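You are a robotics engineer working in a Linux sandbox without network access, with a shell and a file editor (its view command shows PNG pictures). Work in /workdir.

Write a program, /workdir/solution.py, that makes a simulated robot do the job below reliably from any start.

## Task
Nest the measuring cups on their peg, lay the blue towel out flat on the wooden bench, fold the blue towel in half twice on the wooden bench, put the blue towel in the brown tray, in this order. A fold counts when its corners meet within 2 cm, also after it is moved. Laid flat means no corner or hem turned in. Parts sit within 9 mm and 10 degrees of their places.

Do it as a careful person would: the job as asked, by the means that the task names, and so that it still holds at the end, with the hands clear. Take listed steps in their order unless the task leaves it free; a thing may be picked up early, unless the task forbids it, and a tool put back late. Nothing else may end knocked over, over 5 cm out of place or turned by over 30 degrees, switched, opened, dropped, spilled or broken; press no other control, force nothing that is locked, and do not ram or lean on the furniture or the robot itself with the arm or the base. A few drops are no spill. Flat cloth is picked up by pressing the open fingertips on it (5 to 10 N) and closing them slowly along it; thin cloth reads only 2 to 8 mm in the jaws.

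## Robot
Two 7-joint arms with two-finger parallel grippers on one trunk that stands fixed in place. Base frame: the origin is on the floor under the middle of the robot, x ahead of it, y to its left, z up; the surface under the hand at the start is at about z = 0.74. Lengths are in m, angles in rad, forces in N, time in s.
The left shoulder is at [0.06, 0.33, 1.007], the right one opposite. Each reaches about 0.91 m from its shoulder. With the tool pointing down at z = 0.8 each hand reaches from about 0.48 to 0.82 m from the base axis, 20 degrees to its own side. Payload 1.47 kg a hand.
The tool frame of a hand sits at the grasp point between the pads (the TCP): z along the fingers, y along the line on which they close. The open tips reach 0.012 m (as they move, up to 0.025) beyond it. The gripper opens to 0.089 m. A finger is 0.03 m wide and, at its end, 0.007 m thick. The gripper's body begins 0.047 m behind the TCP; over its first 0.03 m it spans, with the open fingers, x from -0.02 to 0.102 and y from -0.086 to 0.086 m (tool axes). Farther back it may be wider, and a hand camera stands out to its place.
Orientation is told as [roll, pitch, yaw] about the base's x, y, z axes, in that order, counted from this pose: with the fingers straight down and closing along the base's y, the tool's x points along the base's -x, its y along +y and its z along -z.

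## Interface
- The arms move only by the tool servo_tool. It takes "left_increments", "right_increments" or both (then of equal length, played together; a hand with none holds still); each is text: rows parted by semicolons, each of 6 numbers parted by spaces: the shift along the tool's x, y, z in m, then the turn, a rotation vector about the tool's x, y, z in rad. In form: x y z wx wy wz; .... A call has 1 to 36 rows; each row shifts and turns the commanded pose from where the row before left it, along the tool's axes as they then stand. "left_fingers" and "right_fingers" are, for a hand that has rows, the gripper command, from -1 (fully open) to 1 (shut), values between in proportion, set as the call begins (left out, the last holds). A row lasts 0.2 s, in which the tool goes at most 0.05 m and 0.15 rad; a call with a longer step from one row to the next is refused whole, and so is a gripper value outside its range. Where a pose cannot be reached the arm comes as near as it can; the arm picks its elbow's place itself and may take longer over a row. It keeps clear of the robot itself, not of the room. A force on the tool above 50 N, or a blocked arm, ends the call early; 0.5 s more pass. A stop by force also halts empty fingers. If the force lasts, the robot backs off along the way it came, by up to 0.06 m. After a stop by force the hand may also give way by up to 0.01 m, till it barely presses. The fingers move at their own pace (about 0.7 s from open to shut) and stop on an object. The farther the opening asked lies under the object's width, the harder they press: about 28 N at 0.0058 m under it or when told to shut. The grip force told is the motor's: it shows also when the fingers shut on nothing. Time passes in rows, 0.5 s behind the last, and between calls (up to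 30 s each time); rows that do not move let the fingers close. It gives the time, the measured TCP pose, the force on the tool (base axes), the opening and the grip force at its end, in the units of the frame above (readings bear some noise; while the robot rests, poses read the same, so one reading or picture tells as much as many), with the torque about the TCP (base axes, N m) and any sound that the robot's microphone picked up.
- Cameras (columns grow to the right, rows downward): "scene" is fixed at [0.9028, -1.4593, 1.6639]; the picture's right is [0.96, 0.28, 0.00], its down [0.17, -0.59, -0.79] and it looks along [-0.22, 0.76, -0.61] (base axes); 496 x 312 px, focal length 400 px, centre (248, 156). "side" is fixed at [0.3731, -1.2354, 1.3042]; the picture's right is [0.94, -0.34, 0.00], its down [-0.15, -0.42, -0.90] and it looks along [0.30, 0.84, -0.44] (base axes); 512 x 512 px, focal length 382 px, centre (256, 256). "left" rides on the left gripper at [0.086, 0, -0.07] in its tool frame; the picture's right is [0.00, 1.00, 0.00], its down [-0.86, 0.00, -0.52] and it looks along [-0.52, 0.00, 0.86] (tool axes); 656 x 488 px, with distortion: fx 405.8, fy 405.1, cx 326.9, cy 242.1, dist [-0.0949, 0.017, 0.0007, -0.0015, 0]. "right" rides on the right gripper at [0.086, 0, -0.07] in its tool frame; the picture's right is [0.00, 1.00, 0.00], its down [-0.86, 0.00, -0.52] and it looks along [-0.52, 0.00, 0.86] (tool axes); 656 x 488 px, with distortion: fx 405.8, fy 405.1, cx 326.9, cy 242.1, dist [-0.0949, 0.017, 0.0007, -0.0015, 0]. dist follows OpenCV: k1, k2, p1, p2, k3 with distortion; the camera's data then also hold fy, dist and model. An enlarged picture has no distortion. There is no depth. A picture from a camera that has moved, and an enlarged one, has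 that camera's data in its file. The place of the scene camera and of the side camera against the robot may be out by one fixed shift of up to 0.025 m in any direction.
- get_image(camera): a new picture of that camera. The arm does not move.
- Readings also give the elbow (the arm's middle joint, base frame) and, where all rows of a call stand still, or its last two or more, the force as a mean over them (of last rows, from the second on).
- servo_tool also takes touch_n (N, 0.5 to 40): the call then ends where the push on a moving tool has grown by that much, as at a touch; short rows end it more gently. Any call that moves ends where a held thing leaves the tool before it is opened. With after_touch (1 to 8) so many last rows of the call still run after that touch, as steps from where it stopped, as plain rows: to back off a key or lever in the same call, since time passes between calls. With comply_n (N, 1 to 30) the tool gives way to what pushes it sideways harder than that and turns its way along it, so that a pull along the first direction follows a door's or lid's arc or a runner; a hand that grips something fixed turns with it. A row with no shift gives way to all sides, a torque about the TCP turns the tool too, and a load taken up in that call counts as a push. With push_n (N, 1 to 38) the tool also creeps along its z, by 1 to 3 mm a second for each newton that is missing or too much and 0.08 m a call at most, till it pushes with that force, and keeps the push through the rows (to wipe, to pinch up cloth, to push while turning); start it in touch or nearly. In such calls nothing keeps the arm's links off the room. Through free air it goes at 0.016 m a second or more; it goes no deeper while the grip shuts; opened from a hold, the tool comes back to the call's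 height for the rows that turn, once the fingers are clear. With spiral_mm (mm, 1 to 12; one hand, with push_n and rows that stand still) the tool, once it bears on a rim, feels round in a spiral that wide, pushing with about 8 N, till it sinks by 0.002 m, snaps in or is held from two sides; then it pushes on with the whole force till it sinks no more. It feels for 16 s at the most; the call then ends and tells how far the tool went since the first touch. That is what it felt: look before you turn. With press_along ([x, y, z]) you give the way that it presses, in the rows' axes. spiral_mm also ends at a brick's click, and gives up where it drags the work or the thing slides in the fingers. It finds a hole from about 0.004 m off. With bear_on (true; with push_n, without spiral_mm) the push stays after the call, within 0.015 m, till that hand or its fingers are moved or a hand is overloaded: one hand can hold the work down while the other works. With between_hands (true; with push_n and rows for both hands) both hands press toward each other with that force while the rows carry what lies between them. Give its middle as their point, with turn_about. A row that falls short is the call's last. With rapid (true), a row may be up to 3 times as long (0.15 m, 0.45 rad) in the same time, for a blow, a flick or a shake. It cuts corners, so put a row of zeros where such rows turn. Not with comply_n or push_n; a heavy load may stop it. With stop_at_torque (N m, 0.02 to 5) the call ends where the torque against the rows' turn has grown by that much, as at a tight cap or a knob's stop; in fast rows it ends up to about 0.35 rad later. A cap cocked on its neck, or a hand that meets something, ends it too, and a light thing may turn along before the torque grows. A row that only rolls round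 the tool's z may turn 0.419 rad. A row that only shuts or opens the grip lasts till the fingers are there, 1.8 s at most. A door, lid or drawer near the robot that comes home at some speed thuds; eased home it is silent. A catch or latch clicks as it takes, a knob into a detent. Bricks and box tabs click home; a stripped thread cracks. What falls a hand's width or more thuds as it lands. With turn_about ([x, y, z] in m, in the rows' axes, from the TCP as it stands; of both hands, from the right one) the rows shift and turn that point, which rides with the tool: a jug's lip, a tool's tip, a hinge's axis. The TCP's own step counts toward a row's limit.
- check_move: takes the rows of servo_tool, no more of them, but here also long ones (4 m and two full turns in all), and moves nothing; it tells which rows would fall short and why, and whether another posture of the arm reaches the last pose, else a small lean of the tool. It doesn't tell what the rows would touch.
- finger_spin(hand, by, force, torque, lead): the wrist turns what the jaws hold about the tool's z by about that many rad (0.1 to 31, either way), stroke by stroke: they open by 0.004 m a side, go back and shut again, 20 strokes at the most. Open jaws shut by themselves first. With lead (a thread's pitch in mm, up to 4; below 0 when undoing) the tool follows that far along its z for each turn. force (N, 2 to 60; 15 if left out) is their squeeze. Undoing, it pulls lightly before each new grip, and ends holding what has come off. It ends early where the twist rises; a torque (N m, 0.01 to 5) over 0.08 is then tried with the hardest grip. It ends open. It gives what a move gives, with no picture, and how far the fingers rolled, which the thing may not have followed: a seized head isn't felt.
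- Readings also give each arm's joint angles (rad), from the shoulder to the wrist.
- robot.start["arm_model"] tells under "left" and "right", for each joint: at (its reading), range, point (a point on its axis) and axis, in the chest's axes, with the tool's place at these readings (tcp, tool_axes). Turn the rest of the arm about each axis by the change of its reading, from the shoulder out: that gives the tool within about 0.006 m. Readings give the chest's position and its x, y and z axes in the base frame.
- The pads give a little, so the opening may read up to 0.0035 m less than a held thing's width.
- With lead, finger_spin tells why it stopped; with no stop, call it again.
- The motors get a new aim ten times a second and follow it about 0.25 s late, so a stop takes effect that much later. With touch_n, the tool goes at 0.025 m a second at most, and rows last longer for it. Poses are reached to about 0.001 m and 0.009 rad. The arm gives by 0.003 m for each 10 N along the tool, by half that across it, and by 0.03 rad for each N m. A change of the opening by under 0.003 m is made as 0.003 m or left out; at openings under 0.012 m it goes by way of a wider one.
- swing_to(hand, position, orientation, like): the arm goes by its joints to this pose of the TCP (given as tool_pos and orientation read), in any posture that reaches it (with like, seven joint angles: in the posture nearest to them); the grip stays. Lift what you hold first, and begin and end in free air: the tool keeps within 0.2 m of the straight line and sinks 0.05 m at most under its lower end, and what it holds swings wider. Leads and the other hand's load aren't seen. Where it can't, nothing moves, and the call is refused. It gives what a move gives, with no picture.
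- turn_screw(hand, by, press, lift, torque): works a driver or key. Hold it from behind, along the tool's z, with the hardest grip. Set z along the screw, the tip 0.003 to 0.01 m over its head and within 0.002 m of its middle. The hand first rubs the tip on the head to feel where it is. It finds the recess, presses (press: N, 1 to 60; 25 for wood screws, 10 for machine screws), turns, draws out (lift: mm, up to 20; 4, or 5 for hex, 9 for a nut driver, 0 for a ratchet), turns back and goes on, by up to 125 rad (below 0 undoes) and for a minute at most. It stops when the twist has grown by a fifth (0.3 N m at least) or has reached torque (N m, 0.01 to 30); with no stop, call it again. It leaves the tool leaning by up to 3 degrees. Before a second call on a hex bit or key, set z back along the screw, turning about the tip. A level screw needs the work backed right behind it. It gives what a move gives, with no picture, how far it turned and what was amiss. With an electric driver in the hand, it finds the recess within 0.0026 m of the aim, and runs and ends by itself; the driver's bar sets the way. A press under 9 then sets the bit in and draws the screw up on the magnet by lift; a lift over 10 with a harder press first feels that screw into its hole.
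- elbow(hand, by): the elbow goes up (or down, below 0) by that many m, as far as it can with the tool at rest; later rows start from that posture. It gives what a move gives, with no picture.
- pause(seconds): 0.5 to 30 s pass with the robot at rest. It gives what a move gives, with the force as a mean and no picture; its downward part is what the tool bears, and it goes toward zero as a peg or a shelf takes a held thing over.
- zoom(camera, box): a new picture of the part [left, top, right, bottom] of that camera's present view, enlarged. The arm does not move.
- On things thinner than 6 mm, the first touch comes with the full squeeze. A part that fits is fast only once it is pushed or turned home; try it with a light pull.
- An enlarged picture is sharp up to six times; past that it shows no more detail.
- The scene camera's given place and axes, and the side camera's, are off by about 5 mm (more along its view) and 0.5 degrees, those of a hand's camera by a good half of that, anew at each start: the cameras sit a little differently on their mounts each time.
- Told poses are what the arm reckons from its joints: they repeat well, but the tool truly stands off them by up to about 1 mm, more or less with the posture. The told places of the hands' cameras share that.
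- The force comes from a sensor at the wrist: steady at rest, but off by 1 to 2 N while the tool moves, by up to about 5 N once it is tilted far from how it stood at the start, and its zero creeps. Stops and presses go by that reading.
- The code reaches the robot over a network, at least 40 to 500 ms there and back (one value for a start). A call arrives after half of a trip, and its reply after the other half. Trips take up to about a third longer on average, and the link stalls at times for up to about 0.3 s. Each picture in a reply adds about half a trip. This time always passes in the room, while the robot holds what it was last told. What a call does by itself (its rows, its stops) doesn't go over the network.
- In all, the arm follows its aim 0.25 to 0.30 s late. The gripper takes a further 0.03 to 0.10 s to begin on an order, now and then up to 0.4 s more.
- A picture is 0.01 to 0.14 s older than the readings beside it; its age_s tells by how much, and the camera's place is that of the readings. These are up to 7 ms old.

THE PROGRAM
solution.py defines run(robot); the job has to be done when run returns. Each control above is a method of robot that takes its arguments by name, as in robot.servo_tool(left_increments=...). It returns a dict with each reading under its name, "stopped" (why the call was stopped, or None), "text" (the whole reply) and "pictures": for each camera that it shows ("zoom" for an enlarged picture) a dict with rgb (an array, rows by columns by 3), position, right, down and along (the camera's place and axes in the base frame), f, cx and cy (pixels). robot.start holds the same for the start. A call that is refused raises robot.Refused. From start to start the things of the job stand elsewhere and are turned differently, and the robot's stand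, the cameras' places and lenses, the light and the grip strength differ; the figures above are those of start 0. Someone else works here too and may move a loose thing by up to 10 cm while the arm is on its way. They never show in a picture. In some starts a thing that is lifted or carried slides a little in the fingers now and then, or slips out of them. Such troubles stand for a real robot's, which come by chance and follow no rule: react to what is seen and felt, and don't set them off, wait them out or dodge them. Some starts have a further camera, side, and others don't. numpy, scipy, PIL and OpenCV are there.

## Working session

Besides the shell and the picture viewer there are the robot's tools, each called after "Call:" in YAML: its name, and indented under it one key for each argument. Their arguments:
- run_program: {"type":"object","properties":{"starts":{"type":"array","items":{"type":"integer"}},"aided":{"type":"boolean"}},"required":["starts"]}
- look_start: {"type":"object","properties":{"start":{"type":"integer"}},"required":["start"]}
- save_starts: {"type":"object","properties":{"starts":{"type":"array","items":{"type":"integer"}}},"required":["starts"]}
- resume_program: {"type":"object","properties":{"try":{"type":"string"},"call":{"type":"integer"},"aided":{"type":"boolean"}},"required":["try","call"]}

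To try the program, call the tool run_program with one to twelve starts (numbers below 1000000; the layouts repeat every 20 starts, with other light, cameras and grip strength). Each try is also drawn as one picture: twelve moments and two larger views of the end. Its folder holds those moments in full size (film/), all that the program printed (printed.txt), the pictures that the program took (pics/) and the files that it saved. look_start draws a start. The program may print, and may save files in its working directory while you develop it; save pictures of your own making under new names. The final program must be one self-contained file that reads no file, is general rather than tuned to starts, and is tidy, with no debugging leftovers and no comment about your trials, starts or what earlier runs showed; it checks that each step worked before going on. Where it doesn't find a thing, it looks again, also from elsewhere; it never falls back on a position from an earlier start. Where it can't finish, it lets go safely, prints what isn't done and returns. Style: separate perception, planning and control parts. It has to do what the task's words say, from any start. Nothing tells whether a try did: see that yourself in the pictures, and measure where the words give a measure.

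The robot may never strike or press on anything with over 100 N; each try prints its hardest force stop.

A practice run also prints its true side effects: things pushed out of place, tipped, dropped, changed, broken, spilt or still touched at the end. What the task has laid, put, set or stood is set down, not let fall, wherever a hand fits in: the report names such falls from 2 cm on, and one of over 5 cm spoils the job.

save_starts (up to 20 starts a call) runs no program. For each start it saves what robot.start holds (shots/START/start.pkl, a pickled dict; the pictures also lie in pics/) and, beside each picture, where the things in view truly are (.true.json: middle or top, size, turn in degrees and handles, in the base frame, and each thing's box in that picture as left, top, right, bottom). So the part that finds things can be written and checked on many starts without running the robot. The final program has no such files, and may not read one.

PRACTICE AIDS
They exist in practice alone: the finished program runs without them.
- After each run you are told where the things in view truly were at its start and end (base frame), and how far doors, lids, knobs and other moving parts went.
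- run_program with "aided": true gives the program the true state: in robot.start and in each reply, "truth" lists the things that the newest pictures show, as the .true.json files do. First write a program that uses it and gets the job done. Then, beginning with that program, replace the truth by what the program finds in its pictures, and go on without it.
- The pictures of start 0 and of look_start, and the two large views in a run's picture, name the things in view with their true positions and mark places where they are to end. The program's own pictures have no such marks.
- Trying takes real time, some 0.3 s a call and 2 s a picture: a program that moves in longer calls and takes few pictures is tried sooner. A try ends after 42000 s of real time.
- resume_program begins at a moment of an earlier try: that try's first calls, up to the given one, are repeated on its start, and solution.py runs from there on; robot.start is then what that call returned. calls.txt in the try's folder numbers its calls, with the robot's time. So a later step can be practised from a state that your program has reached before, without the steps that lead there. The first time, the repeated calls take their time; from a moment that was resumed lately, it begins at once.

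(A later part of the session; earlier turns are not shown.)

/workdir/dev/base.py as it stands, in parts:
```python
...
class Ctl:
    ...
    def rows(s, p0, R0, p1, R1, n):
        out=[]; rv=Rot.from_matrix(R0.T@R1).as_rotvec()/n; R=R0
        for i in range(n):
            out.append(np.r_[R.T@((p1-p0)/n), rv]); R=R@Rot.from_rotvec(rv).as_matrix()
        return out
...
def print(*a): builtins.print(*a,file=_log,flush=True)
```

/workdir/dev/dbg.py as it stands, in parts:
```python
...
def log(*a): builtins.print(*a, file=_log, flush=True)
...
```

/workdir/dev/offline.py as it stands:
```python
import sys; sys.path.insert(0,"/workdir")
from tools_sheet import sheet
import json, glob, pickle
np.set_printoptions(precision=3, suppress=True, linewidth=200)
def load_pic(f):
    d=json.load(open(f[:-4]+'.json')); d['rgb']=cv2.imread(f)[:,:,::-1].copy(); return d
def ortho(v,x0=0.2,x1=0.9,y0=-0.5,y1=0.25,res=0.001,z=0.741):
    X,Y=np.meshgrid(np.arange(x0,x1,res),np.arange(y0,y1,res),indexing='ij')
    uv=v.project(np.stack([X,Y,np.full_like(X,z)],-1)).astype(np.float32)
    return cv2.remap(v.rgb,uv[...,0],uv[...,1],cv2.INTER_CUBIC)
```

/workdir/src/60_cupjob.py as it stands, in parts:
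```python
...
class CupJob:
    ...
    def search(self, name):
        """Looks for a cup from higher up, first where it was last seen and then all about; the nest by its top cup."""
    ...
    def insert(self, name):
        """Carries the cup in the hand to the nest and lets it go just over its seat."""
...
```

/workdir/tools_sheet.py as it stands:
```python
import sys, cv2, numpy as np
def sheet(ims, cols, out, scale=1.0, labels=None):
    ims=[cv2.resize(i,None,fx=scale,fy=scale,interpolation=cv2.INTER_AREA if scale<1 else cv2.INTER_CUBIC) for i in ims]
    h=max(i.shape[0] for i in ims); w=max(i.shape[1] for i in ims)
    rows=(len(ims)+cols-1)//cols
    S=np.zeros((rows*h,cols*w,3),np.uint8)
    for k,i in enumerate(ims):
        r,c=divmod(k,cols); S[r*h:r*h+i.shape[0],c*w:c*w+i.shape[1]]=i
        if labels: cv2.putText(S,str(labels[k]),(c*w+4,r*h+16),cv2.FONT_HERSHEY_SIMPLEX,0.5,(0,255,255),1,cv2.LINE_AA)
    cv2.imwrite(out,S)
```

```bash
cd /workdir && cat dev/zoommap.py | head -30; python3 dev/zoommap.py 5 0.07 260 038s24:4:3 038s24:5:3 038s24:6:3 038s24:7:3 038s24:9:3 038s24:11:3 038s24:15:3 038s24:9:1 038s24:13:1 038s24:15:1; cp tmp/a.png tmp/a1.png;  python3 - <<'E'
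import cv2,sys
sys.path.insert(0,'.')
from tools_sheet import sheet
ks=(2,3,4,5,6,7,9,15)
ims=[cv2.imread(f'runs/038_start24/map_{k:02d}.png') for k in ks]
sheet(ims,4,'tmp/a2.png',1.0,ks)
E
```

```text
# usage: zoommap.py cols half scale run_start:look[:x:y] ...   (enlarged plan views, no marks but the true corners)
import sys,os,re,ast,glob
os.chdir('/workdir/tmp'); exec(open('/workdir/solution.py').read()); exec(open('/workdir/dev/offline.py').read()); os.chdir('/workdir')
sys.path.insert(0,'/workdir'); from tools_sheet import sheet
def look_file(d,n):
    lines=open(f'runs/{d}/log.txt').read().split('\n'); k=0
    for l in lines:
        if re.search('get_image (left|right)',l): k+=1
        if l.startswith(f'LOOK {n} '): K=np.array(ast.literal_eval(l[l.rindex('[['):])); break
    return sorted(f for f in glob.glob(f'runs/{d}/pics/*.png') if not os.path.basename(f).startswith('000') and re.search('(left|right).png',f))[k-1],K
if __name__=='__main__':
    cols,half,px=int(sys.argv[1]),float(sys.argv[2]),int(sys.argv[3]); ims=[];lab=[]
    for a in sys.argv[4:]:
        d,n,*c=a.split(':'); f,K=look_file(d.replace('s','_start'),int(n)); p=load_pic(f); cam=Camera(p,told_pose(p))
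        c=np.array(c,float) if len(c)==2 else K[[int(k) for k in c[0]],:2].mean(0) if c else K[:,:2].mean(0)
        c=c+np.array(eval(os.environ.get('OFF','0,0')))
        g=Grid(2*half/px,c-half,c+half); im=sample(p['rgb'],cam.project(np.dstack([g.xy,np.full(g.xy.shape[:2],CLOTH_Z)])))[:px,:px,::-1].copy()
        for k,q in enumerate(K): cv2.circle(im,tuple(np.round(g.cells(q)).astype(int)),4,(255,0,255),1); cv2.putText(im,'%d:%d'%(k,round((q[2]-.741)*1000)),tuple(np.round(g.cells(q)).astype(int)+[6,-4]),0,0.4,(0,0,255),1)
        ims.append(im); lab.append(a)
    sheet(ims,cols,'tmp/a.png',1.0,lab)
```

View /workdir/tmp/a1.png

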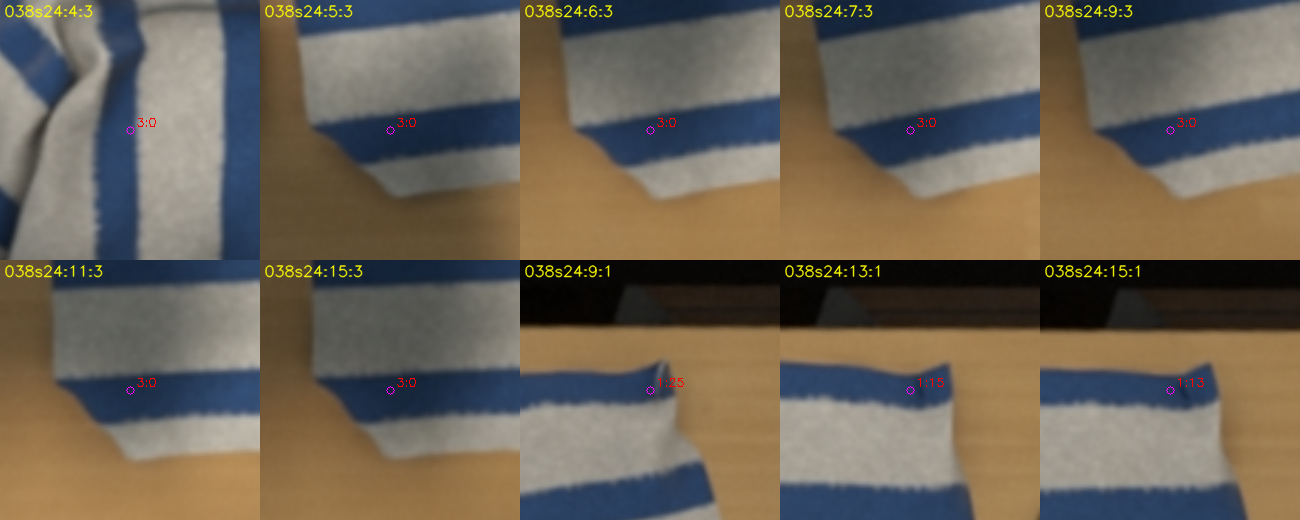

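View /workdir/tmp/a2.png

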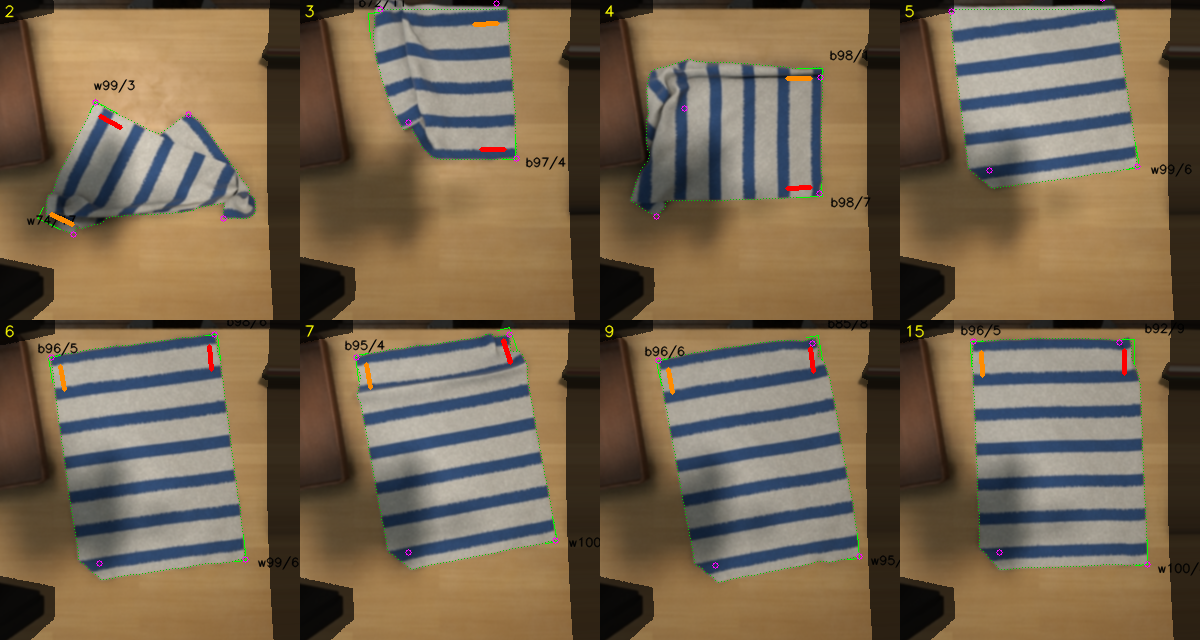

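```bash
cd /workdir && grep -v '^#' runs/038_start24/log.txt | sed -n '/^CUPS/,$p' | grep "TOWEL\|LOOK\|ACTION" | sed -E 's/^(LOOK [0-9]+).*(\[\[.*)/\1 \2/' | cut -c1-170 | sed -n 1,50p; echo; grep -h CORNERS runs/03[3-8]_start*/log.txt | wc -l; grep CORNERS runs/03[3-8]_start*/log.txt | python3 -c "
import sys,ast,re
for l in sys.stdin:
    K=ast.literal_eval(l[l.index('[['):l.index(']]')+2]); near=l.split('near')[1].strip()
    bad=[(k,c) for k,c in enumerate(K) if max(abs(c[0]),abs(c[1]))>17]
    if bad: print(l.split('/')[1],bad,near)
"
```

```text
LOOK 1 [[0.538, -0.233, 0.743], [0.421, -0.116, 0.759], [0.437, -0.127, 0.774], [0.382, -0.307, 0.761]]
ACTION blind 0.85 best 0.85 ['(0.41 -0.10) #1@23', '(0.49 -0.24) #0@53'] faces [-1, -1] lean [np.float64(0.0), np.float64(0.0)] took 0.1
   TOWEL open 0.13 top 1.288 [[0.423, -0.247, 1.227], [0.408, -0.006, 1.041], [0.373, 0.051, 1.249], [0.392, -0.195, 1.049]] {}
LOOK 2 [[0.667, -0.241, 0.741], [0.429, -0.011, 0.749], [0.636, 0.058, 0.741], [0.405, -0.198, 0.741]]
ACTION hem -0.84 best -0.84 ['(0.44 -0.17) #3@48', '(0.64 -0.26) #0@37'] faces [1, 1] lean [np.float64(0.0), np.float64(0.0)] took 0.2
   TOWEL open 0.1 top 1.297 [[0.592, -0.215, 1.257], [0.568, -0.171, 0.933], [0.563, -0.025, 0.88], [0.53, 0.029, 1.229]] {}
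   TOWEL open 0.59 top 0.804 [[0.215, -0.246, 0.755], [0.446, -0.173, 0.741], [0.521, 0.042, 0.745], [0.138, 0.007, 0.751]] {}
LOOK 3 [[0.218, -0.227, 0.622], [0.445, -0.172, 0.741], [0.516, 0.044, 0.745], [0.207, 0.005, 0.59]]
ACTION edge -0.24 best -0.24 ['(0.50 -0.00) #2@50', '(0.25 -0.02) #3@45'] faces [1, 1] lean [np.float64(0.0), np.float64(0.0)] took 0.1
   TOWEL open 0.1 top 1.275 [[0.556, -0.235, 0.949], [0.564, 0.051, 0.999], [0.538, 0.058, 1.226], [0.533, -0.24, 1.117]] {}
LOOK 4 [[0.632, -0.276, 0.742], [0.587, 0.05, 0.757], [0.355, 0.052, 0.741], [0.416, -0.219, 0.741]]
ACTION hem -0.54 best -0.94 ['(0.57 0.01) #1@41', '(0.36 0.01) #2@41'] faces [1, 1] lean [np.float64(0.0), np.float64(0.0)] took 0.1
   TOWEL open 0.09 top 1.275 [[0.53, 0.079, 0.872], [0.511, 0.045, 1.234], [0.571, -0.208, 1.231], [0.549, -0.229, 0.867]] {}
   TOWEL open 0.89 top 0.785 [[0.534, 0.086, 0.741], [0.131, 0.012, 0.77], [0.184, -0.245, 0.743], [0.541, -0.209, 0.741]] {}
LOOK 5 [[0.533, 0.086, 0.741], [0.197, 0.017, 0.616], [0.223, -0.286, 0.662], [0.54, -0.209, 0.741]]
ACTION smooth far [array([146.,  18.]), array([145.,  22.])]
LOOK 6 [[0.678, 0.102, 0.741], [0.229, 0.041, 0.749], [0.273, -0.286, 0.741], [0.685, -0.19, 0.741]]
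ACTION hem -0.91 best -0.91 ['(0.27 0.03) #1@47', '(0.32 -0.26) #2@48'] faces [1, 1] lean [np.float64(0.0), np.float64(0.0)] took 0.1
LOOK 7 [[0.64, 0.123, 0.741], [0.229, 0.03, 0.741], [0.274, -0.276, 0.741], [0.664, -0.172, 0.741]]
ACTION hem -0.32 best -0.82 ['(0.26 0.03) #1@33', '(0.31 -0.25) #2@45'] faces [1, 1] lean [np.float64(0.0), np.float64(0.0)] took 0.1
   TOWEL open 0.07 top 1.279 [[0.524, 0.093, 0.872], [0.53, 0.077, 1.244], [0.559, -0.251, 1.242], [0.546, -0.196, 0.886]] {}
   TOWEL open 0.88 top 0.786 [[0.533, 0.111, 0.741], [0.142, 0.02, 0.766], [0.183, -0.282, 0.76], [0.549, -0.186, 0.741]] {}
LOOK 8 [[0.532, 0.111, 0.741], [0.188, 0.015, 0.631], [0.215, -0.28, 0.666], [0.547, -0.187, 0.741]]
ACTION smooth far [array([141.,  20.]), array([145.,  29.])]
LOOK 9 [[0.672, 0.131, 0.741], [0.247, 0.036, 0.766], [0.279, -0.271, 0.741], [0.69, -0.158, 0.741]]
ACTION hem -0.48 best -0.88 ['(0.28 0.04) #1@31', '(0.32 -0.25) #2@48'] faces [1, 1] lean [np.float64(0.0), np.float64(0.0)] took 0.3
   TOWEL open 0.06 top 1.277 [[0.512, 0.081, 0.861], [0.527, 0.058, 1.242], [0.563, -0.243, 1.24], [0.537, -0.208, 0.889]] {}
   TOWEL open 0.89 top 0.786 [[0.548, 0.1, 0.741], [0.149, 0.03, 0.761], [0.178, -0.274, 0.763], [0.548, -0.196, 0.741]] {}
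LOOK 10 [[0.548, 0.1, 0.741], [0.202, 0.028, 0.639], [0.212, -0.271, 0.659], [0.545, -0.198, 0.741]]
ACTION smooth far [array([139.,  11.]), array([137.,  15.])]
LOOK 11 [[0.687, 0.11, 0.741], [0.246, 0.065, 0.754], [0.242, -0.238, 0.741], [0.664, -0.184, 0.741]]
ACTION hem -0.91 best -0.91 ['(0.28 0.07) #1@36', '(0.29 -0.22) #2@49'] faces [1, 1] lean [np.float64(0.0), np.float64(0.0)] took 0.1
   TOWEL open 0.07 top 1.275 [[0.529, 0.096, 0.86], [0.528, 0.063, 1.241], [0.572, -0.24, 1.236], [0.544, -0.197, 0.882]] {}
   TOWEL open 0.9 top 0.784 [[0.555, 0.099, 0.741], [0.15, 0.034, 0.756], [0.197, -0.27, 0.748], [0.549, -0.198, 0.741]] {}
LOOK 12 [[0.555, 0.099, 0.741], [0.195, 0.027, 0.641], [0.212, -0.261, 0.658], [0.544, -0.2, 0.741]]
ACTION smooth far [array([136.,   8.]), array([136.,  13.])]
LOOK 13 [[0.69, 0.105, 0.741], [0.246, 0.067, 0.756], [0.235, -0.228, 0.741], [0.657, -0.188, 0.741]]
ACTION hem -0.33 best -0.88 ['(0.28 0.07) #1@38', '(0.28 -0.21) #2@44'] faces [1, 1] lean [np.float64(0.0), np.float64(0.15)] took 0.3
   TOWEL open 0.05 top 1.28 [[0.512, 0.089, 0.865], [0.523, 0.072, 1.236], [0.566, -0.239, 1.241], [0.529, -0.2, 0.889]] {}
   TOWEL open 0.9 top 0.786 [[0.555, 0.098, 0.741], [0.14, 0.039, 0.764], [0.183, -0.272, 0.756], [0.55, -0.199, 0.741]] {}
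LOOK 14 [[0.554, 0.098, 0.741], [0.198, 0.018, 0.643], [0.211, -0.272, 0.661], [0.546, -0.2, 0.741]]
ACTION smooth far [array([135.,  11.]), array([136.,  14.])]
LOOK 15 [[0.688, 0.107, 0.741], [0.245, 0.051, 0.754], [0.243, -0.242, 0.741], [0.665, -0.189, 0.741]]
ACTION hem -0.89 best -0.89 ['(0.28 0.06) #1@39', '(0.29 -0.22) #2@47'] faces [1, 1] lean [np.float64(0.0), np.float64(0.0)] took 0.2
   TOWEL open 0.08 top 1.28 [[0.533, 0.144, 0.887], [0.525, 0.058, 1.246], [0.559, -0.23, 1.228], [0.543, -0.155, 0.873]] {}
   TOWEL open 0.88 top 0.789 [[0.504, 0.197, 0.753], [0.148, 0.029, 0.761], [0.289, -0.226, 0.742], [0.585, -0.087, 0.741]] {}
LOOK 16 [[0.504, 0.197, 0.753], [0.199, 0.009, 0.637], [0.29, -0.228, 0.741], [0.585, -0.087, 0.741]]
ACTION blind 0.58 best 0.50 ['(0.25 0.06) #1@78', '(0.27 -0.17) #2@62'] faces [1, 1] lean [np.float64(0.0), np.float64(0.0)] took 0.6
   TOWEL open 0.12 top 1.285 [[0.5, 0.11, 1.009], [0.514, -0.023, 1.146], [0.589, -0.274, 1.242], [0.528, -0.138, 0.954]] {}
LOOK 17 [[0.571, 0.157, 0.741], [0.423, -0.026, 0.741], [0.374, -0.264, 0.741], [0.58, -0.141, 0.747]]

131
034_start0 [(0, [-4, -19, 0])] [0, 3]
034_start0 [(3, [10, 43, 0])] [0, 3]
034_start1 [(1, [19, 9, 17])] [0, 3]
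034_start10 [(1, [-10, 27, 0]), (3, [41, 68, 0])] [0, 3]
034_start10 [(1, [4, 18, 0])] [0, 3]
034_start10 [(3, [18, -1, 0])] [0, 3]
034_start10 [(1, [5, 20, 0])] [0, 3]
034_start13 [(3, [-2, 18, 0])] [0, 3]
034_start15 [(0, [19, -10, 5]), (1, [8, -18, 0])] [1, 2]
034_start15 [(1, [-4, 26, 0])] [1, 2]
034_start4 [(1, [18, 19, 21])] [0, 3]
034_start5 [(0, [21, -1, 0]), (3, [15, 41, 0])] [1, 2]
034_start5 [(3, [17, 22, 0])] [1, 2]
034_start5 [(3, [19, 29, 0])] [1, 2]
034_start6 [(1, [3, 20, 10]), (3, [18, 25, 0])] [0, 3]
034_start6 [(3, [20, 32, 0])] [0, 3]
034_start6 [(1, [-6, 45, 6]), (3, [20, 24, 0])] [0, 3]
034_start7 [(0, [18, -8, 1])] [0, 3]
034_start7 [(1, [-18, 48, 0])] [0, 3]
034_start7 [(1, [-5, 18, 0])] [0, 3]
034_start8 [(1, [20, -12, 0])] [0, 3]
034_start8 [(0, [16, -18, 1])] [0, 3]
034_start8 [(3, [-1, 22, 0])] [0, 3]
034_start8 [(0, [33, -18, 0])] [0, 3]
034_start8 [(2, [17, 21, 0])] [0, 3]
034_start8 [(3, [5, 43, 0])] [0, 3]
035_start0 [(1, [45, 5, 0]), (2, [-63, 34, 0])] [1, 2]
035_start1 [(1, [27, 24, 15]), (3, [21, 29, 0])] [1, 2]
035_start1 [(1, [20, 12, 21])] [1, 2]
035_start1 [(1, [20, 13, 23])] [1, 2]
035_start1 [(1, [19, 17, 22])] [0, 3]
035_start1 [(1, [19, 17, 22])] [0, 3]
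035_start11 [(3, [32, 36, 0])] [1, 2]
035_start11 [(3, [23, 11, 0])] [1, 2]
035_start11 [(1, [-7, 32, 0]), (3, [21, 17, 0])] [0, 3]
035_start16 [(1, [17, 20, 0])] [0, 3]
035_start16 [(1, [17, 20, 0])] [0, 3]
035_start5 [(3, [19, 21, 0])] [1, 2]
035_start5 [(3, [18, 22, 0])] [1, 2]
035_start5 [(3, [18, 21, 0])] [1, 2]
035_start5 [(3, [18, 21, 0])] [1, 2]
035_start6 [(3, [29, 35, 0])] [1, 2]
038_start20 [(3, [15, 24, 0])] [1, 2]
038_start20 [(3, [15, 24, 0])] [1, 2]
038_start23 [(1, [23, 2, 2])] [1, 2]
038_start24 [(3, [39, 36, 0])] [1, 2]
038_start24 [(1, [7, 19, 0]), (3, [42, 34, 0])] [1, 2]
038_start24 [(1, [19, 20, 25]), (3, [40, 34, 0])] [1, 2]
038_start24 [(1, [9, 26, 13]), (3, [35, 39, 0])] [1, 2]
038_start24 [(1, [10, 32, 15]), (3, [32, 39, 0])] [1, 2]
038_start24 [(1, [10, 36, 13]), (3, [34, 39, 0])] [1, 2]
038_start39 [(1, [15, 20, 28]), (3, [-10, 24, 0])] [0, 3]
```

```bash
cd /workdir && for s in 29 38 30 39 33; do echo == $s; grep -v '^#' runs/038_start$s/log.txt | grep "ERR\|ACTION\|PINCH\|PEEK\| M " | tail -11 | cut -c1-200; done; python3 - <<'E'
import cv2,sys,glob
sys.path.insert(0,'.')
from tools_sheet import sheet
ims=[];lab=[]
for s in (29,38,30,39,33):
    M=sorted(glob.glob(f'runs/038_start{s}/map_*.png'))[-3:]
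    for f in M: ims.append(cv2.imread(f)); lab.append(f'{s} {f[-6:-4]}')
    f=sorted(glob.glob(f'runs/038_start{s}/shot_*.png'))[-1]; ims.append(cv2.resize(cv2.imread(f)[:,80:380],(300,230))); lab.append('')
sheet(ims,4,'tmp/a.png',0.9,lab)
E
```

```text
== 29
ERR fold1 pairs [-21. -14.   0.] [  0. -10.   4.] max4 346 flat4 346 top 0.76 [[-19, 160, 0], [2, 174, 0], [9, -162, 0], [9, -172, 4]]
ACTION test H inset 0.012 two 2
  M H before TL,TR,BL,BR [159, 174, 172, 164] x [-37, -22, -15, -21] z [0, 4, 0, 0] op 0.0887 0.0887
  M H both TL,TR,BL,BR [123, 139, 135, 133] x [-7, 18, 14, 15] z [0, 5, 0, 0] op 0.0044 0.0116
  PEEK 4 hang [ 0.195 -0.08   0.772] [[-41, -50, 70], [18, 19, -1], [43, 97, 0], [-19, -65, 55]]
  PEEK 5 dip [ 0.205 -0.083  0.734] [[-36, -40, -3], [9, 24, -18], [28, 100, 0], [-1, -84, -8]]
  PEEK 6 laid [ 0.37  -0.083  0.743] [[14, -77, 1], [-72, 43, 8], [-23, 93, 0], [81, -58, 0]]
ERR fold2 pairs [  85. -121.   -7.] [ 104. -151.    0.] max4 185 flat4 185 top 0.796 [[13, -78, 1], [-72, 43, 8], [-22, 92, 0], [82, -58, 0]]
ACTION carry [ 0.52  -0.069] [0.996 0.09 ]
  PINCH 0.0024
  PEEK 7 dragged [ 0.379 -0.276  0.754] [[-84, -53, 13], [64, 68, 21], [70, 55, 0], [-51, -72, 16]]
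== 38
ACTION test J inset 0.02 two 1
  M J before TL,TR,BL,BR [146, 173, 176, 163] x [-35, -29, -9, -15] z [0, 0, 0, 0] op 0.0884 0.0887
  M J both TL,TR,BL,BR [129, 151, 154, 141] x [-19, -12, 7, -5] z [0, 0, 0, 0] op 0.0027 0.0112
  PEEK 4 hang [ 0.19  -0.108  0.752] [[13, -70, 34], [10, 39, -22], [-12, 109, -37], [-11, -77, 68]]
  PEEK 5 dip [ 0.177 -0.087  0.681] [[9, -87, -101], [-16, 22, -61], [14, 96, -39], [-8, -32, -39]]
  PEEK 6 laid [ 0.342 -0.101  0.742] [[21, -83, 3], [-31, 69, 0], [-37, 102, 0], [46, -89, 0]]
ERR fold2 pairs [  52. -151.    4.] [  83. -191.    0.] max4 208 flat4 208 top 0.773 [[21, -82, 4], [-31, 69, 0], [-37, 102, 0], [46, -89, 0]]
ACTION carry [ 0.522 -0.101] [0.999 0.052]
  PINCH 0.0024
  PEEK 7 dragged [ 0.37  -0.321  0.76 ] [[-68, -49, 9], [42, 54, 30], [74, 79, 28], [-48, -84, 8]]
ERR tray pairs [-110. -102.  -23.] [-123. -162.  -24.] max4 205 flat4 203 top 0.814 [[-67, -48, 9], [43, 53, 32], [74, 79, 32], [-49, -84, 8]]
== 30
  M C before TL,TR,BL,BR [149, 172, 171, 168] x [-38, -30, -14, -10] z [0, 0, 0, 1] op 0.0888 0.0888
  M C both TL,TR,BL,BR [119, 133, 149, 146] x [-15, -11, 6, 11] z [0, 0, 0, 6] op 0.0028 0.004
  M C lifted TL,TR,BL,BR [99, 117, 131, 132] x [-29, -25, -11, -4] z [0, 0, 0, 7] op 0.0028 0.004
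ERR fold1 pairs [-22.  14.  -6.] [-22. -30.   0.] max4 327 flat4 327 top 0.783 [[-15, -146, 0], [8, -159, 6], [15, 168, 0], [-8, 138, 0]]
ACTION test J inset 0.02 two 1
  M J before TL,TR,BL,BR [133, 150, 164, 163] x [-30, -26, -9, -3] z [0, 0, 0, 6] op 0.0888 0.0888
  M J both TL,TR,BL,BR [124, 134, 153, 147] x [-14, -14, 8, 7] z [0, 0, 0, 6] op 0.0064 0.0052
  M J lifted TL,TR,BL,BR [109, 119, 138, 134] x [-27, -28, -6, -7] z [0, 0, 0, 6] op 0.0064 0.0048
ERR fold1 pairs [-21.  15.  -7.] [-21. -28.   0.] max4 304 flat4 304 top 0.787 [[-15, -134, 0], [7, -149, 7], [15, 155, 0], [-7, 127, 0]]
ACTION hem -0.34 best -0.74 ['(0.36 -0.02) #2@37', '(0.35 -0.28) #1@33'] faces [1, 1] lean [np.float64(0.0), np.float64(0.0)] took 0.5
  PINCH {'left': 0.01, 'right': 0.0016} [19.2, 19.9]
== 39
  M G before TL,TR,BL,BR [158, 175, 171, 166] x [-38, -12, -25, -13] z [0, 1, 0, 0] op 0.0887 0.0887
  M G both TL,TR,BL,BR [144, 152, 162, 145] x [-45, -17, -33, -16] z [0, 2, 0, 0] op 0.0044 0.0027
  M G lifted TL,TR,BL,BR [128, 137, 158, 134] x [-49, -13, -31, -12] z [0, 2, 0, 0] op 0.0044 0.0027
ERR fold1 pairs [ -1. -11.   2.] [-16. -17.   0.] max4 346 flat4 346 top 0.759 [[0, -172, 2], [1, -160, 0], [8, 174, 0], [-8, 158, 0]]
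ACTION test F inset 0.012 two 2
  M F before TL,TR,BL,BR [156, 173, 174, 162] x [-39, -22, -23, -22] z [0, 2, 0, 0] op 0.0887 0.0887
  M F both TL,TR,BL,BR [139, 151, 156, 140] x [-22, -11, -9, -12] z [0, 1, 0, 0] op 0.0024 0.0124
  PEEK 4 hang [ 0.258 -0.065  0.764] [[-44, -111, 41], [105, 67, 0], [-21, 152, -19], [-39, -108, 71]]
  PEEK 5 dip [ 0.229 -0.065  0.649] [[-15, -112, -93], [45, 121, 10], [-24, 101, -220], [-6, -111, -63]]
  PEEK 6 laid [ 0.363 -0.045  0.745] [[68, -143, 0], [-81, 108, 16], [-73, 179, 0], [86, -145, 0]]
ERR fold2 pairs [ 148. -251.  -16.] [ 158. -324.    2.] max4 360 flat4 360 top 0.772 [[68, -143, 0], [-81, 108, 16], [-73, 179, 0], [86, -145, 2]]
== 33
ACTION test I inset 0.02 two 2
  M I before TL,TR,BL,BR [169, 166, 170, 165] x [-20, -22, -12, -23] z [0, 1, 0, 0] op 0.0888 0.0884
  M I both TL,TR,BL,BR [151, 152, 153, 150] x [-5, -4, 2, -6] z [1, 1, 0, 0] op 0.0036 0.0068
  PEEK 4 hang [ 0.175 -0.187  0.778] [[-1, -5, 33], [8, 11, 39], [-6, -6, 41], [0, 1, 33]]
  PEEK 5 dip [ 0.174 -0.183  0.642] [[-3, -5, -102], [7, 10, -97], [-4, -6, -95], [-1, 2, -103]]
  PEEK 6 laid [ 0.34  -0.189  0.745] [[-1, -2, 4], [5, -1, 1], [-1, -1, 5], [-4, 5, 5]]
ERR fold2 pairs [-5. -1.  3.] [-3.  6. -1.] max4 11 flat4 10 top 0.761 [[-1, -2, 4], [4, -1, 1], [-1, -1, 6], [-4, 5, 5]]
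ACTION carry [ 0.51  -0.093] [ 0.996 -0.091]
  PINCH 0.0036
  PEEK 7 dragged [ 0.289 -0.369  0.752] [[-2, -1, 11], [0, -3, 9], [0, 0, 12], [3, 3, 12]]
ERR tray pairs [-2.  2.  3.] [3. 3. 0.] max4 8 flat4 7 top 0.761 [[-2, -1, 11], [0, -3, 8], [0, 0, 12], [3, 3, 12]]
```

View /workdir/tmp/a.png

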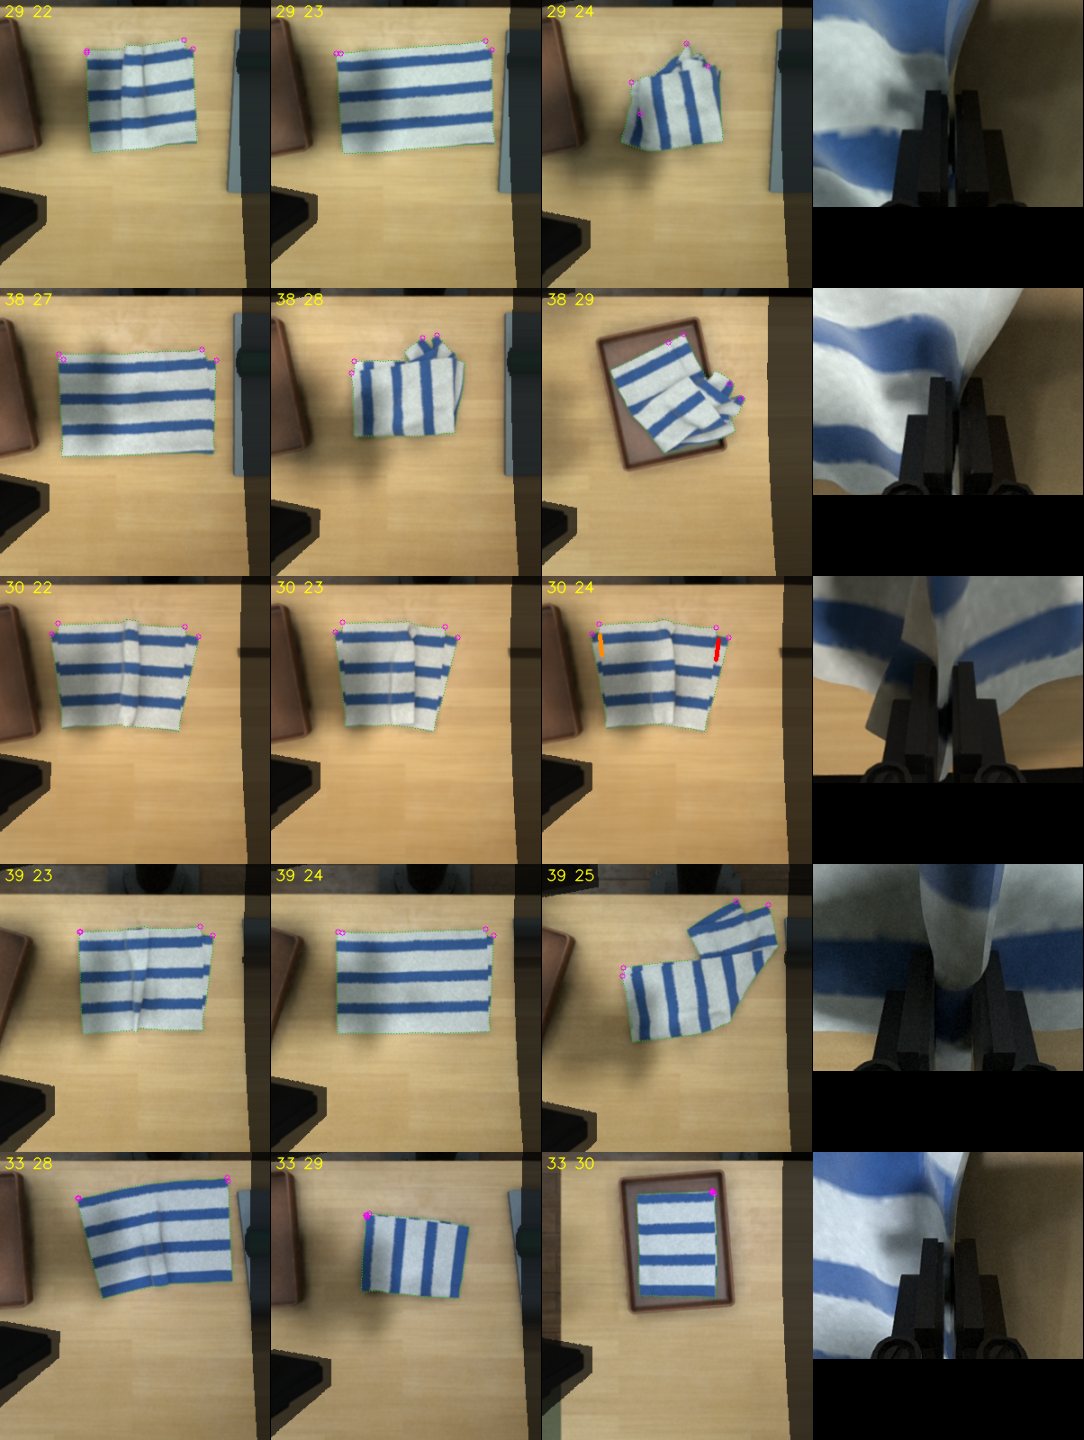

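```bash
cd /workdir && cat > tmp/foldtab.py <<'E'
import sys,glob,re,numpy as np
tag=sys.argv[1]; rows=[]
for d in sorted(sum((glob.glob(f'runs/{r}_start*') for r in sys.argv[2:]),[])):
    q=None;n=0;seen=False
    for l in open(d+'/log.txt'):
        if l.startswith('LOOK'): n=l.split()[1]; q=None
        if 'QUAD' in l: q=[np.array(x.split(),float) for x in re.findall(r'\[([^\]]*)\]',l)]
        if l.startswith('ERR '+tag) and q and len(q)==4:
            a,b=[np.array(x.split(),float) for x in re.findall(r'\[([^\]]*)\]',l)[:2]]
            err=max(np.linalg.norm(a),np.linalg.norm(b)) if tag=='fold1' else float(re.search(r'max4 (\d+)',l).group(1))
            if tag=='fold1' and seen: continue
            seen=True
            rows.append((err,'%s:%s'%(d[5:].replace('_start','s'),n),'gaps',q[1].astype(int).tolist(),'len %d-%d'%(q[2].min(),q[2].max()),q[2][[0,-1]].astype(int).tolist(),'wid %d-%d'%(q[3].min(),q[3].max()),q[3][[0,-1]].astype(int).tolist(),l[l.index('[['):].strip() if tag!='fold1' and '[[' in l else (a.tolist(),b.tolist())))
for r in sorted(rows): print('%3.0f'%r[0],*r[1:])
E
python3 tmp/foldtab.py fold1 035 038; echo; python3 tmp/foldtab.py fold2 034 035 038; echo; python3 tmp/foldtab.py tray 034 035 038
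```

```text
  3 035s1:14 gaps [3, 4, 6, 4] len 228-232 [228, 230] wid 336-341 [336, 338] ([1.0, -2.0, 1.0], [-2.0, -2.0, 1.0])
  3 038s31:6 gaps [2, 3, 4, 3] len 228-232 [228, 232] wid 338-342 [338, 342] ([-1.0, 2.0, 2.0], [-1.0, 2.0, 1.0])
  3 035s17:7 gaps [3, 4, 7, 2] len 228-230 [228, 228] wid 338-342 [338, 340] ([2.0, -2.0, 1.0], [-1.0, -3.0, 1.0])
  4 038s30:8 gaps [3, 5, 6, 3] len 228-232 [232, 230] wid 336-342 [336, 340] ([0.0, -2.0, 1.0], [0.0, -3.0, 2.0])
  4 035s19:6 gaps [1, 4, 6, 3] len 228-230 [230, 229] wid 336-342 [336, 342] ([1.0, -4.0, 1.0], [1.0, -2.0, 2.0])
  4 035s6:7 gaps [1, 3, 4, 3] len 228-230 [230, 230] wid 336-342 [336, 340] ([0.0, -2.0, 2.0], [0.0, -4.0, 2.0])
  4 038s33:10 gaps [1, 5, 4, 1] len 230-232 [232, 232] wid 338-342 [338, 342] ([0.0, -4.0, -2.0], [0.0, -2.0, -2.0])
  5 038s39:8 gaps [1, 3, 7, 1] len 228-232 [232, 228] wid 336-340 [336, 340] ([0.0, -2.0, 1.0], [-1.0, -5.0, 1.0])
  6 038s28:7 gaps [2, 7, 7, 2] len 228-232 [232, 230] wid 336-342 [336, 342] ([1.0, -3.0, 1.0], [-4.0, -4.0, 0.0])
  6 038s35:7 gaps [2, 5, 8, 3] len 228-230 [230, 230] wid 334-340 [334, 340] ([2.0, -3.0, 1.0], [0.0, -4.0, 4.0])
  6 038s29:7 gaps [8, 6, 5, 1] len 228-230 [229, 230] wid 336-344 [338, 344] ([0.0, 4.0, 2.0], [0.0, 5.0, 3.0])
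  6 035s0:7 gaps [3, 3, 8, 2] len 228-230 [230, 230] wid 336-344 [336, 340] ([1.0, -2.0, 1.0], [1.0, -6.0, 2.0])
  6 035s2:7 gaps [2, 4, 8, 1] len 228-232 [232, 230] wid 334-346 [334, 346] ([2.0, -3.0, 1.0], [1.0, -6.0, 2.0])
  6 038s26:7 gaps [1, 5, 5, 3] len 229-230 [230, 230] wid 338-344 [338, 342] ([0.0, -4.0, 2.0], [-2.0, -6.0, 1.0])
  8 035s7:7 gaps [1, 5, 9, 3] len 228-232 [230, 230] wid 336-346 [336, 346] ([1.0, -5.0, 2.0], [-2.0, -7.0, 3.0])
  8 035s14:15 gaps [1, 8, 6, 1] len 228-230 [230, 228] wid 335-344 [336, 344] ([0.0, -4.0, 1.0], [-2.0, -5.0, 6.0])
 11 038s38:9 gaps [1, 6, 4, 5] len 228-230 [228, 228] wid 336-346 [336, 346] ([-1.0, -7.0, 1.0], [1.0, -11.0, 2.0])
 12 035s16:8 gaps [0, 5, 8, 1] len 228-230 [230, 230] wid 338-342 [338, 342] ([2.0, -3.0, 1.0], [-1.0, -6.0, 10.0])
 12 035s11:15 gaps [1, 4, 7, 2] len 228-230 [230, 230] wid 336-344 [336, 344] ([1.0, -3.0, 1.0], [0.0, -12.0, 2.0])
 13 038s20:12 gaps [3, 6, 2, 1] len 228-232 [230, 232] wid 338-342 [338, 342] ([2.0, 1.0, 4.0], [3.0, 8.0, 10.0])
 15 035s12:13 gaps [2, 7, 5, 1] len 228-232 [232, 230] wid 336-344 [336, 342] ([0.0, 2.0, 4.0], [3.0, 8.0, 12.0])
 27 035s5:14 gaps [1, 8, 7, 1] len 230-232 [230, 232] wid 334-344 [336, 342] ([1.0, 3.0, -1.0], [15.0, 22.0, 2.0])
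445 038s23:17 gaps [2, 3, 15, 14] len 416-445 [416, 442] wid 320-340 [339, 339] ([440.0, -67.0, 13.0], [402.0, -63.0, 11.0])

 11 035s11:16 gaps [1, 3, 7, 4] len 172-178 [172, 176] wid 227-232 [228, 232] [[5, -2, 0], [-4, 3, 0], [-5, 0, 1], [6, -1, 4]]
 11 038s33:29 gaps [4, 8, 6, 2] len 168-175 [168, 175] wid 223-235 [223, 235] [[-1, -2, 4], [4, -1, 1], [-1, -1, 6], [-4, 5, 5]]
 19 035s12:14 gaps [3, 8, 11, 2] len 170-178 [170, 178] wid 225-239 [227, 239] [[6, -5, 11], [-4, 0, 2], [-8, 1, 0], [5, 3, 0]]
 20 035s14:16 gaps [3, 10, 7, 8] len 166-176 [174, 166] wid 224-236 [224, 236] [[-3, 3, 0], [-5, 3, 2], [-5, -4, 4], [13, -4, 8]]
 22 035s7:8 gaps [3, 5, 10, 6] len 174-180 [174, 176] wid 226-238 [226, 232] [[1, 3, 0], [-6, 5, 0], [-8, 0, 7], [13, -7, 4]]
 26 035s17:8 gaps [3, 4, 13, 5] len 172-183 [172, 179] wid 224-234 [227, 226] [[6, 2, 0], [2, -4, 1], [-16, 5, 0], [8, -3, 7]]
 26 035s5:15 gaps [2, 3, 9, 3] len 173-177 [174, 173] wid 224-232 [227, 232] [[-8, -4, 4], [-2, -6, 5], [4, -9, 0], [4, 18, 1]]
 29 038s26:26 gaps [4, 10, 16, 4] len 172-180 [172, 175] wid 226-238 [228, 228] [[16, -10, 0], [-9, 5, 0], [-9, 4, 2], [0, 1, 1]]
 31 035s0:8 gaps [1, 4, 11, 4] len 172-180 [172, 179] wid 222-234 [226, 228] [[13, -4, 0], [7, -2, 2], [-18, 3, 0], [-2, 3, 4]]
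 32 038s28:26 gaps [6, 18, 15, 3] len 174-187 [174, 185] wid 221-244 [225, 221] [[10, 0, 0], [-10, 14, 1], [-9, -2, 1], [9, -12, 0]]
 34 035s16:9 gaps [3, 4, 5, 6] len 172-176 [172, 172] wid 224-230 [228, 230] [[13, -9, 0], [-4, -4, 0], [-4, -7, 1], [-3, 19, 11]]
 39 035s6:8 gaps [3, 4, 19, 5] len 169-174 [172, 169] wid 226-242 [228, 230] [[23, -14, 1], [-9, 8, 0], [-9, 1, 2], [-7, 6, 3]]
 42 038s35:30 gaps [2, 5, 23, 4] len 166-184 [172, 166] wid 216-240 [228, 216] [[5, -2, 2], [-17, 21, 8], [9, -11, 2], [2, -8, 5]]
 44 035s19:7 gaps [2, 2, 24, 2] len 172-185 [172, 181] wid 227-246 [227, 232] [[26, -16, 0], [-12, 7, 0], [-12, 6, 2], [-2, 2, 2]]
 47 034s10:11 gaps [21, 5, 16, 3] len 222-246 [222, 238] wid 166-191 [174, 166] [[4, -16, 2], [11, -9, 0], [14, 14, 0], [-30, 12, 9]]
 47 038s20:31 gaps [1, 3, 11, 3] len 172-189 [172, 184] wid 217-234 [222, 228] [[-19, 3, 3], [-3, 0, 1], [-5, 1, 0], [27, -5, 0]]
 52 034s6:13 gaps [21, 10, 10, 15] len 219-246 [219, 229] wid 149-182 [149, 166] [[-12, 11, 0], [1, -31, 5], [32, 10, 2], [-20, 11, 8]]
 57 034s7:11 gaps [8, 4, 3, 8] len 221-228 [223, 228] wid 172-179 [175, 174] [[3, 15, 0], [-8, -40, 0], [14, 10, 5], [-10, 14, 2]]
117 034s13:15 gaps [14, 11, 16, 17] len 229-235 [229, 234] wid 170-219 [183, 170] [[-32, -16, 0], [55, -7, 2], [36, 14, 2], [-60, 8, 0]]
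118 034s1:9 gaps [6, 34, 8, 2] len 247-277 [247, 255] wid 133-178 [167, 133] [[23, 14, 0], [-63, -38, 0], [4, -2, 3], [36, 26, 0]]
132 034s4:8 gaps [26, 5, 38, 32] len 181-250 [181, 224] wid 158-228 [178, 158] [[-12, -38, 0], [42, -29, 0], [42, 32, 3], [-74, 34, 3]]
169 034s0:8 gaps [14, 31, 19, 94] len 176-277 [176, 239] wid 175-277 [175, 210] [[-49, -90, 1], [64, 18, 0], [75, 26, 2], [-90, 46, 6]]
185 038s29:24 gaps [15, 21, 2, 26] len 159-220 [205, 159] wid 176-226 [212, 176] [[13, -78, 1], [-72, 43, 8], [-22, 92, 0], [82, -58, 0]]
201 035s2:8 gaps [19, 60, 0, 125] len 184-304 [216, 184] wid 161-284 [233, 161] [[52, -81, 0], [-50, 91, 15], [-52, 66, 15], [50, -75, 1]]
208 038s38:28 gaps [15, 29, 8, 73] len 138-232 [188, 138] wid 193-253 [228, 193] [[21, -82, 4], [-31, 69, 0], [-37, 102, 0], [46, -89, 0]]
216 035s1:15 gaps [34, 0, 3, 83] len 197-266 [242, 197] wid 166-268 [226, 166] [[58, -80, 0], [-46, 50, 18], [-55, 104, 18], [44, -74, 0]]
360 038s39:25 gaps [3, 109, 21, 140] len 189-315 [252, 189] wid 193-409 [251, 193] [[68, -143, 0], [-81, 108, 16], [-73, 179, 0], [86, -145, 2]]

  8 038s33:30 gaps [4, 6, 4, 5] len 228-240 [240, 230] wid 176-178 [176, 176] [[-2, -1, 11], [0, -3, 8], [0, 0, 12], [3, 3, 12]]
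  9 035s11:17 gaps [2, 5, 4, 3] len 232-233 [233, 232] wid 175-179 [176, 179] [[1, -4, 6], [0, 4, 6], [-2, 4, 8], [1, -4, 10]]
 15 035s16:10 gaps [3, 6, 2, 5] len 230-234 [233, 232] wid 174-177 [174, 175] [[-5, -5, 6], [1, 3, 6], [-2, 2, 8], [6, 1, 16]]
 17 035s14:17 gaps [7, 5, 8, 2] len 230-238 [238, 230] wid 176-181 [176, 178] [[3, 4, 6], [2, 5, 8], [-5, 4, 9], [1, -12, 14]]
 18 035s17:9 gaps [3, 11, 4, 5] len 228-239 [239, 228] wid 176-183 [176, 182] [[-2, -2, 6], [-4, 0, 7], [9, 9, 12], [-1, -6, 13]]
 19 035s12:15 gaps [5, 10, 3, 1] len 226-240 [237, 226] wid 176-180 [178, 179] [[-4, -11, 15], [1, 4, 9], [1, 6, 7], [2, 0, 6]]
 21 034s7:12 gaps [10, 1, 3, 8] len 230-240 [240, 230] wid 176-180 [176, 176] [[4, 2, 6], [-9, 1, 6], [7, -6, 17], [-1, 4, 9]]
 21 035s0:9 gaps [2, 12, 4, 6] len 230-238 [236, 230] wid 174-179 [174, 179] [[-5, -7, 6], [-3, -5, 9], [5, 12, 12], [3, -1, 11]]
 22 038s26:27 gaps [12, 16, 5, 2] len 229-244 [229, 230] wid 174-188 [174, 188] [[-10, -9, 6], [4, 8, 8], [4, 8, 10], [2, -7, 10]]
 23 035s5:16 gaps [3, 6, 2, 2] len 228-238 [238, 228] wid 175-180 [176, 178] [[-3, 4, 22], [-1, 1, 23], [-9, -3, 6], [13, -1, 6]]
 29 035s6:9 gaps [3, 13, 2, 4] len 229-246 [234, 229] wid 174-182 [174, 180] [[-10, -16, 6], [7, 7, 8], [1, 7, 10], [3, 1, 11]]
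 32 038s28:27 gaps [14, 7, 11, 1] len 224-236 [234, 224] wid 166-190 [166, 186] [[-4, -3, 6], [10, 11, 10], [0, 10, 11], [-5, -17, 9]]
 35 035s7:9 gaps [5, 10, 4, 3] len 229-239 [236, 229] wid 176-186 [176, 186] [[5, 7, 6], [6, 8, 18], [1, 8, 24], [-12, -21, 12]]
 36 035s19:8 gaps [9, 19, 4, 6] len 228-250 [233, 228] wid 174-193 [174, 193] [[-21, -11, 6], [8, 10, 9], [7, 9, 12], [5, -7, 11]]
 49 034s10:12 gaps [27, 5, 7, 5] len 207-250 [207, 246] wid 174-198 [174, 182] [[-2, -17, 8], [3, -2, 9], [21, 0, 11], [-24, 19, 12]]
 53 034s6:15 gaps [24, 7, 6, 7] len 209-248 [209, 238] wid 159-186 [159, 172] [[-13, 11, 0], [2, -33, 0], [32, 10, 3], [-21, 11, 9]]
 96 034s1:10 gaps [5, 41, 15, 25] len 214-275 [239, 214] wid 133-193 [167, 133] [[16, -6, 6], [-55, 24, 6], [1, -22, 9], [37, 3, 13]]
123 034s13:16 gaps [32, 13, 27, 17] len 172-234 [172, 226] wid 181-240 [185, 181] [[-47, 41, 35], [39, -42, 8], [43, -20, 6], [-34, 22, 54]]
133 034s4:10 gaps [25, 6, 47, 35] len 171-253 [171, 222] wid 140-224 [171, 140] [[-10, -38, 0], [43, -29, 0], [43, 33, 0], [-75, 33, 3]]
205 038s38:29 gaps [46, 9, 85, 6] len 198-254 [198, 229] wid 149-260 [176, 149] [[-67, -48, 9], [43, 53, 32], [74, 79, 32], [-49, -84, 8]]
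```

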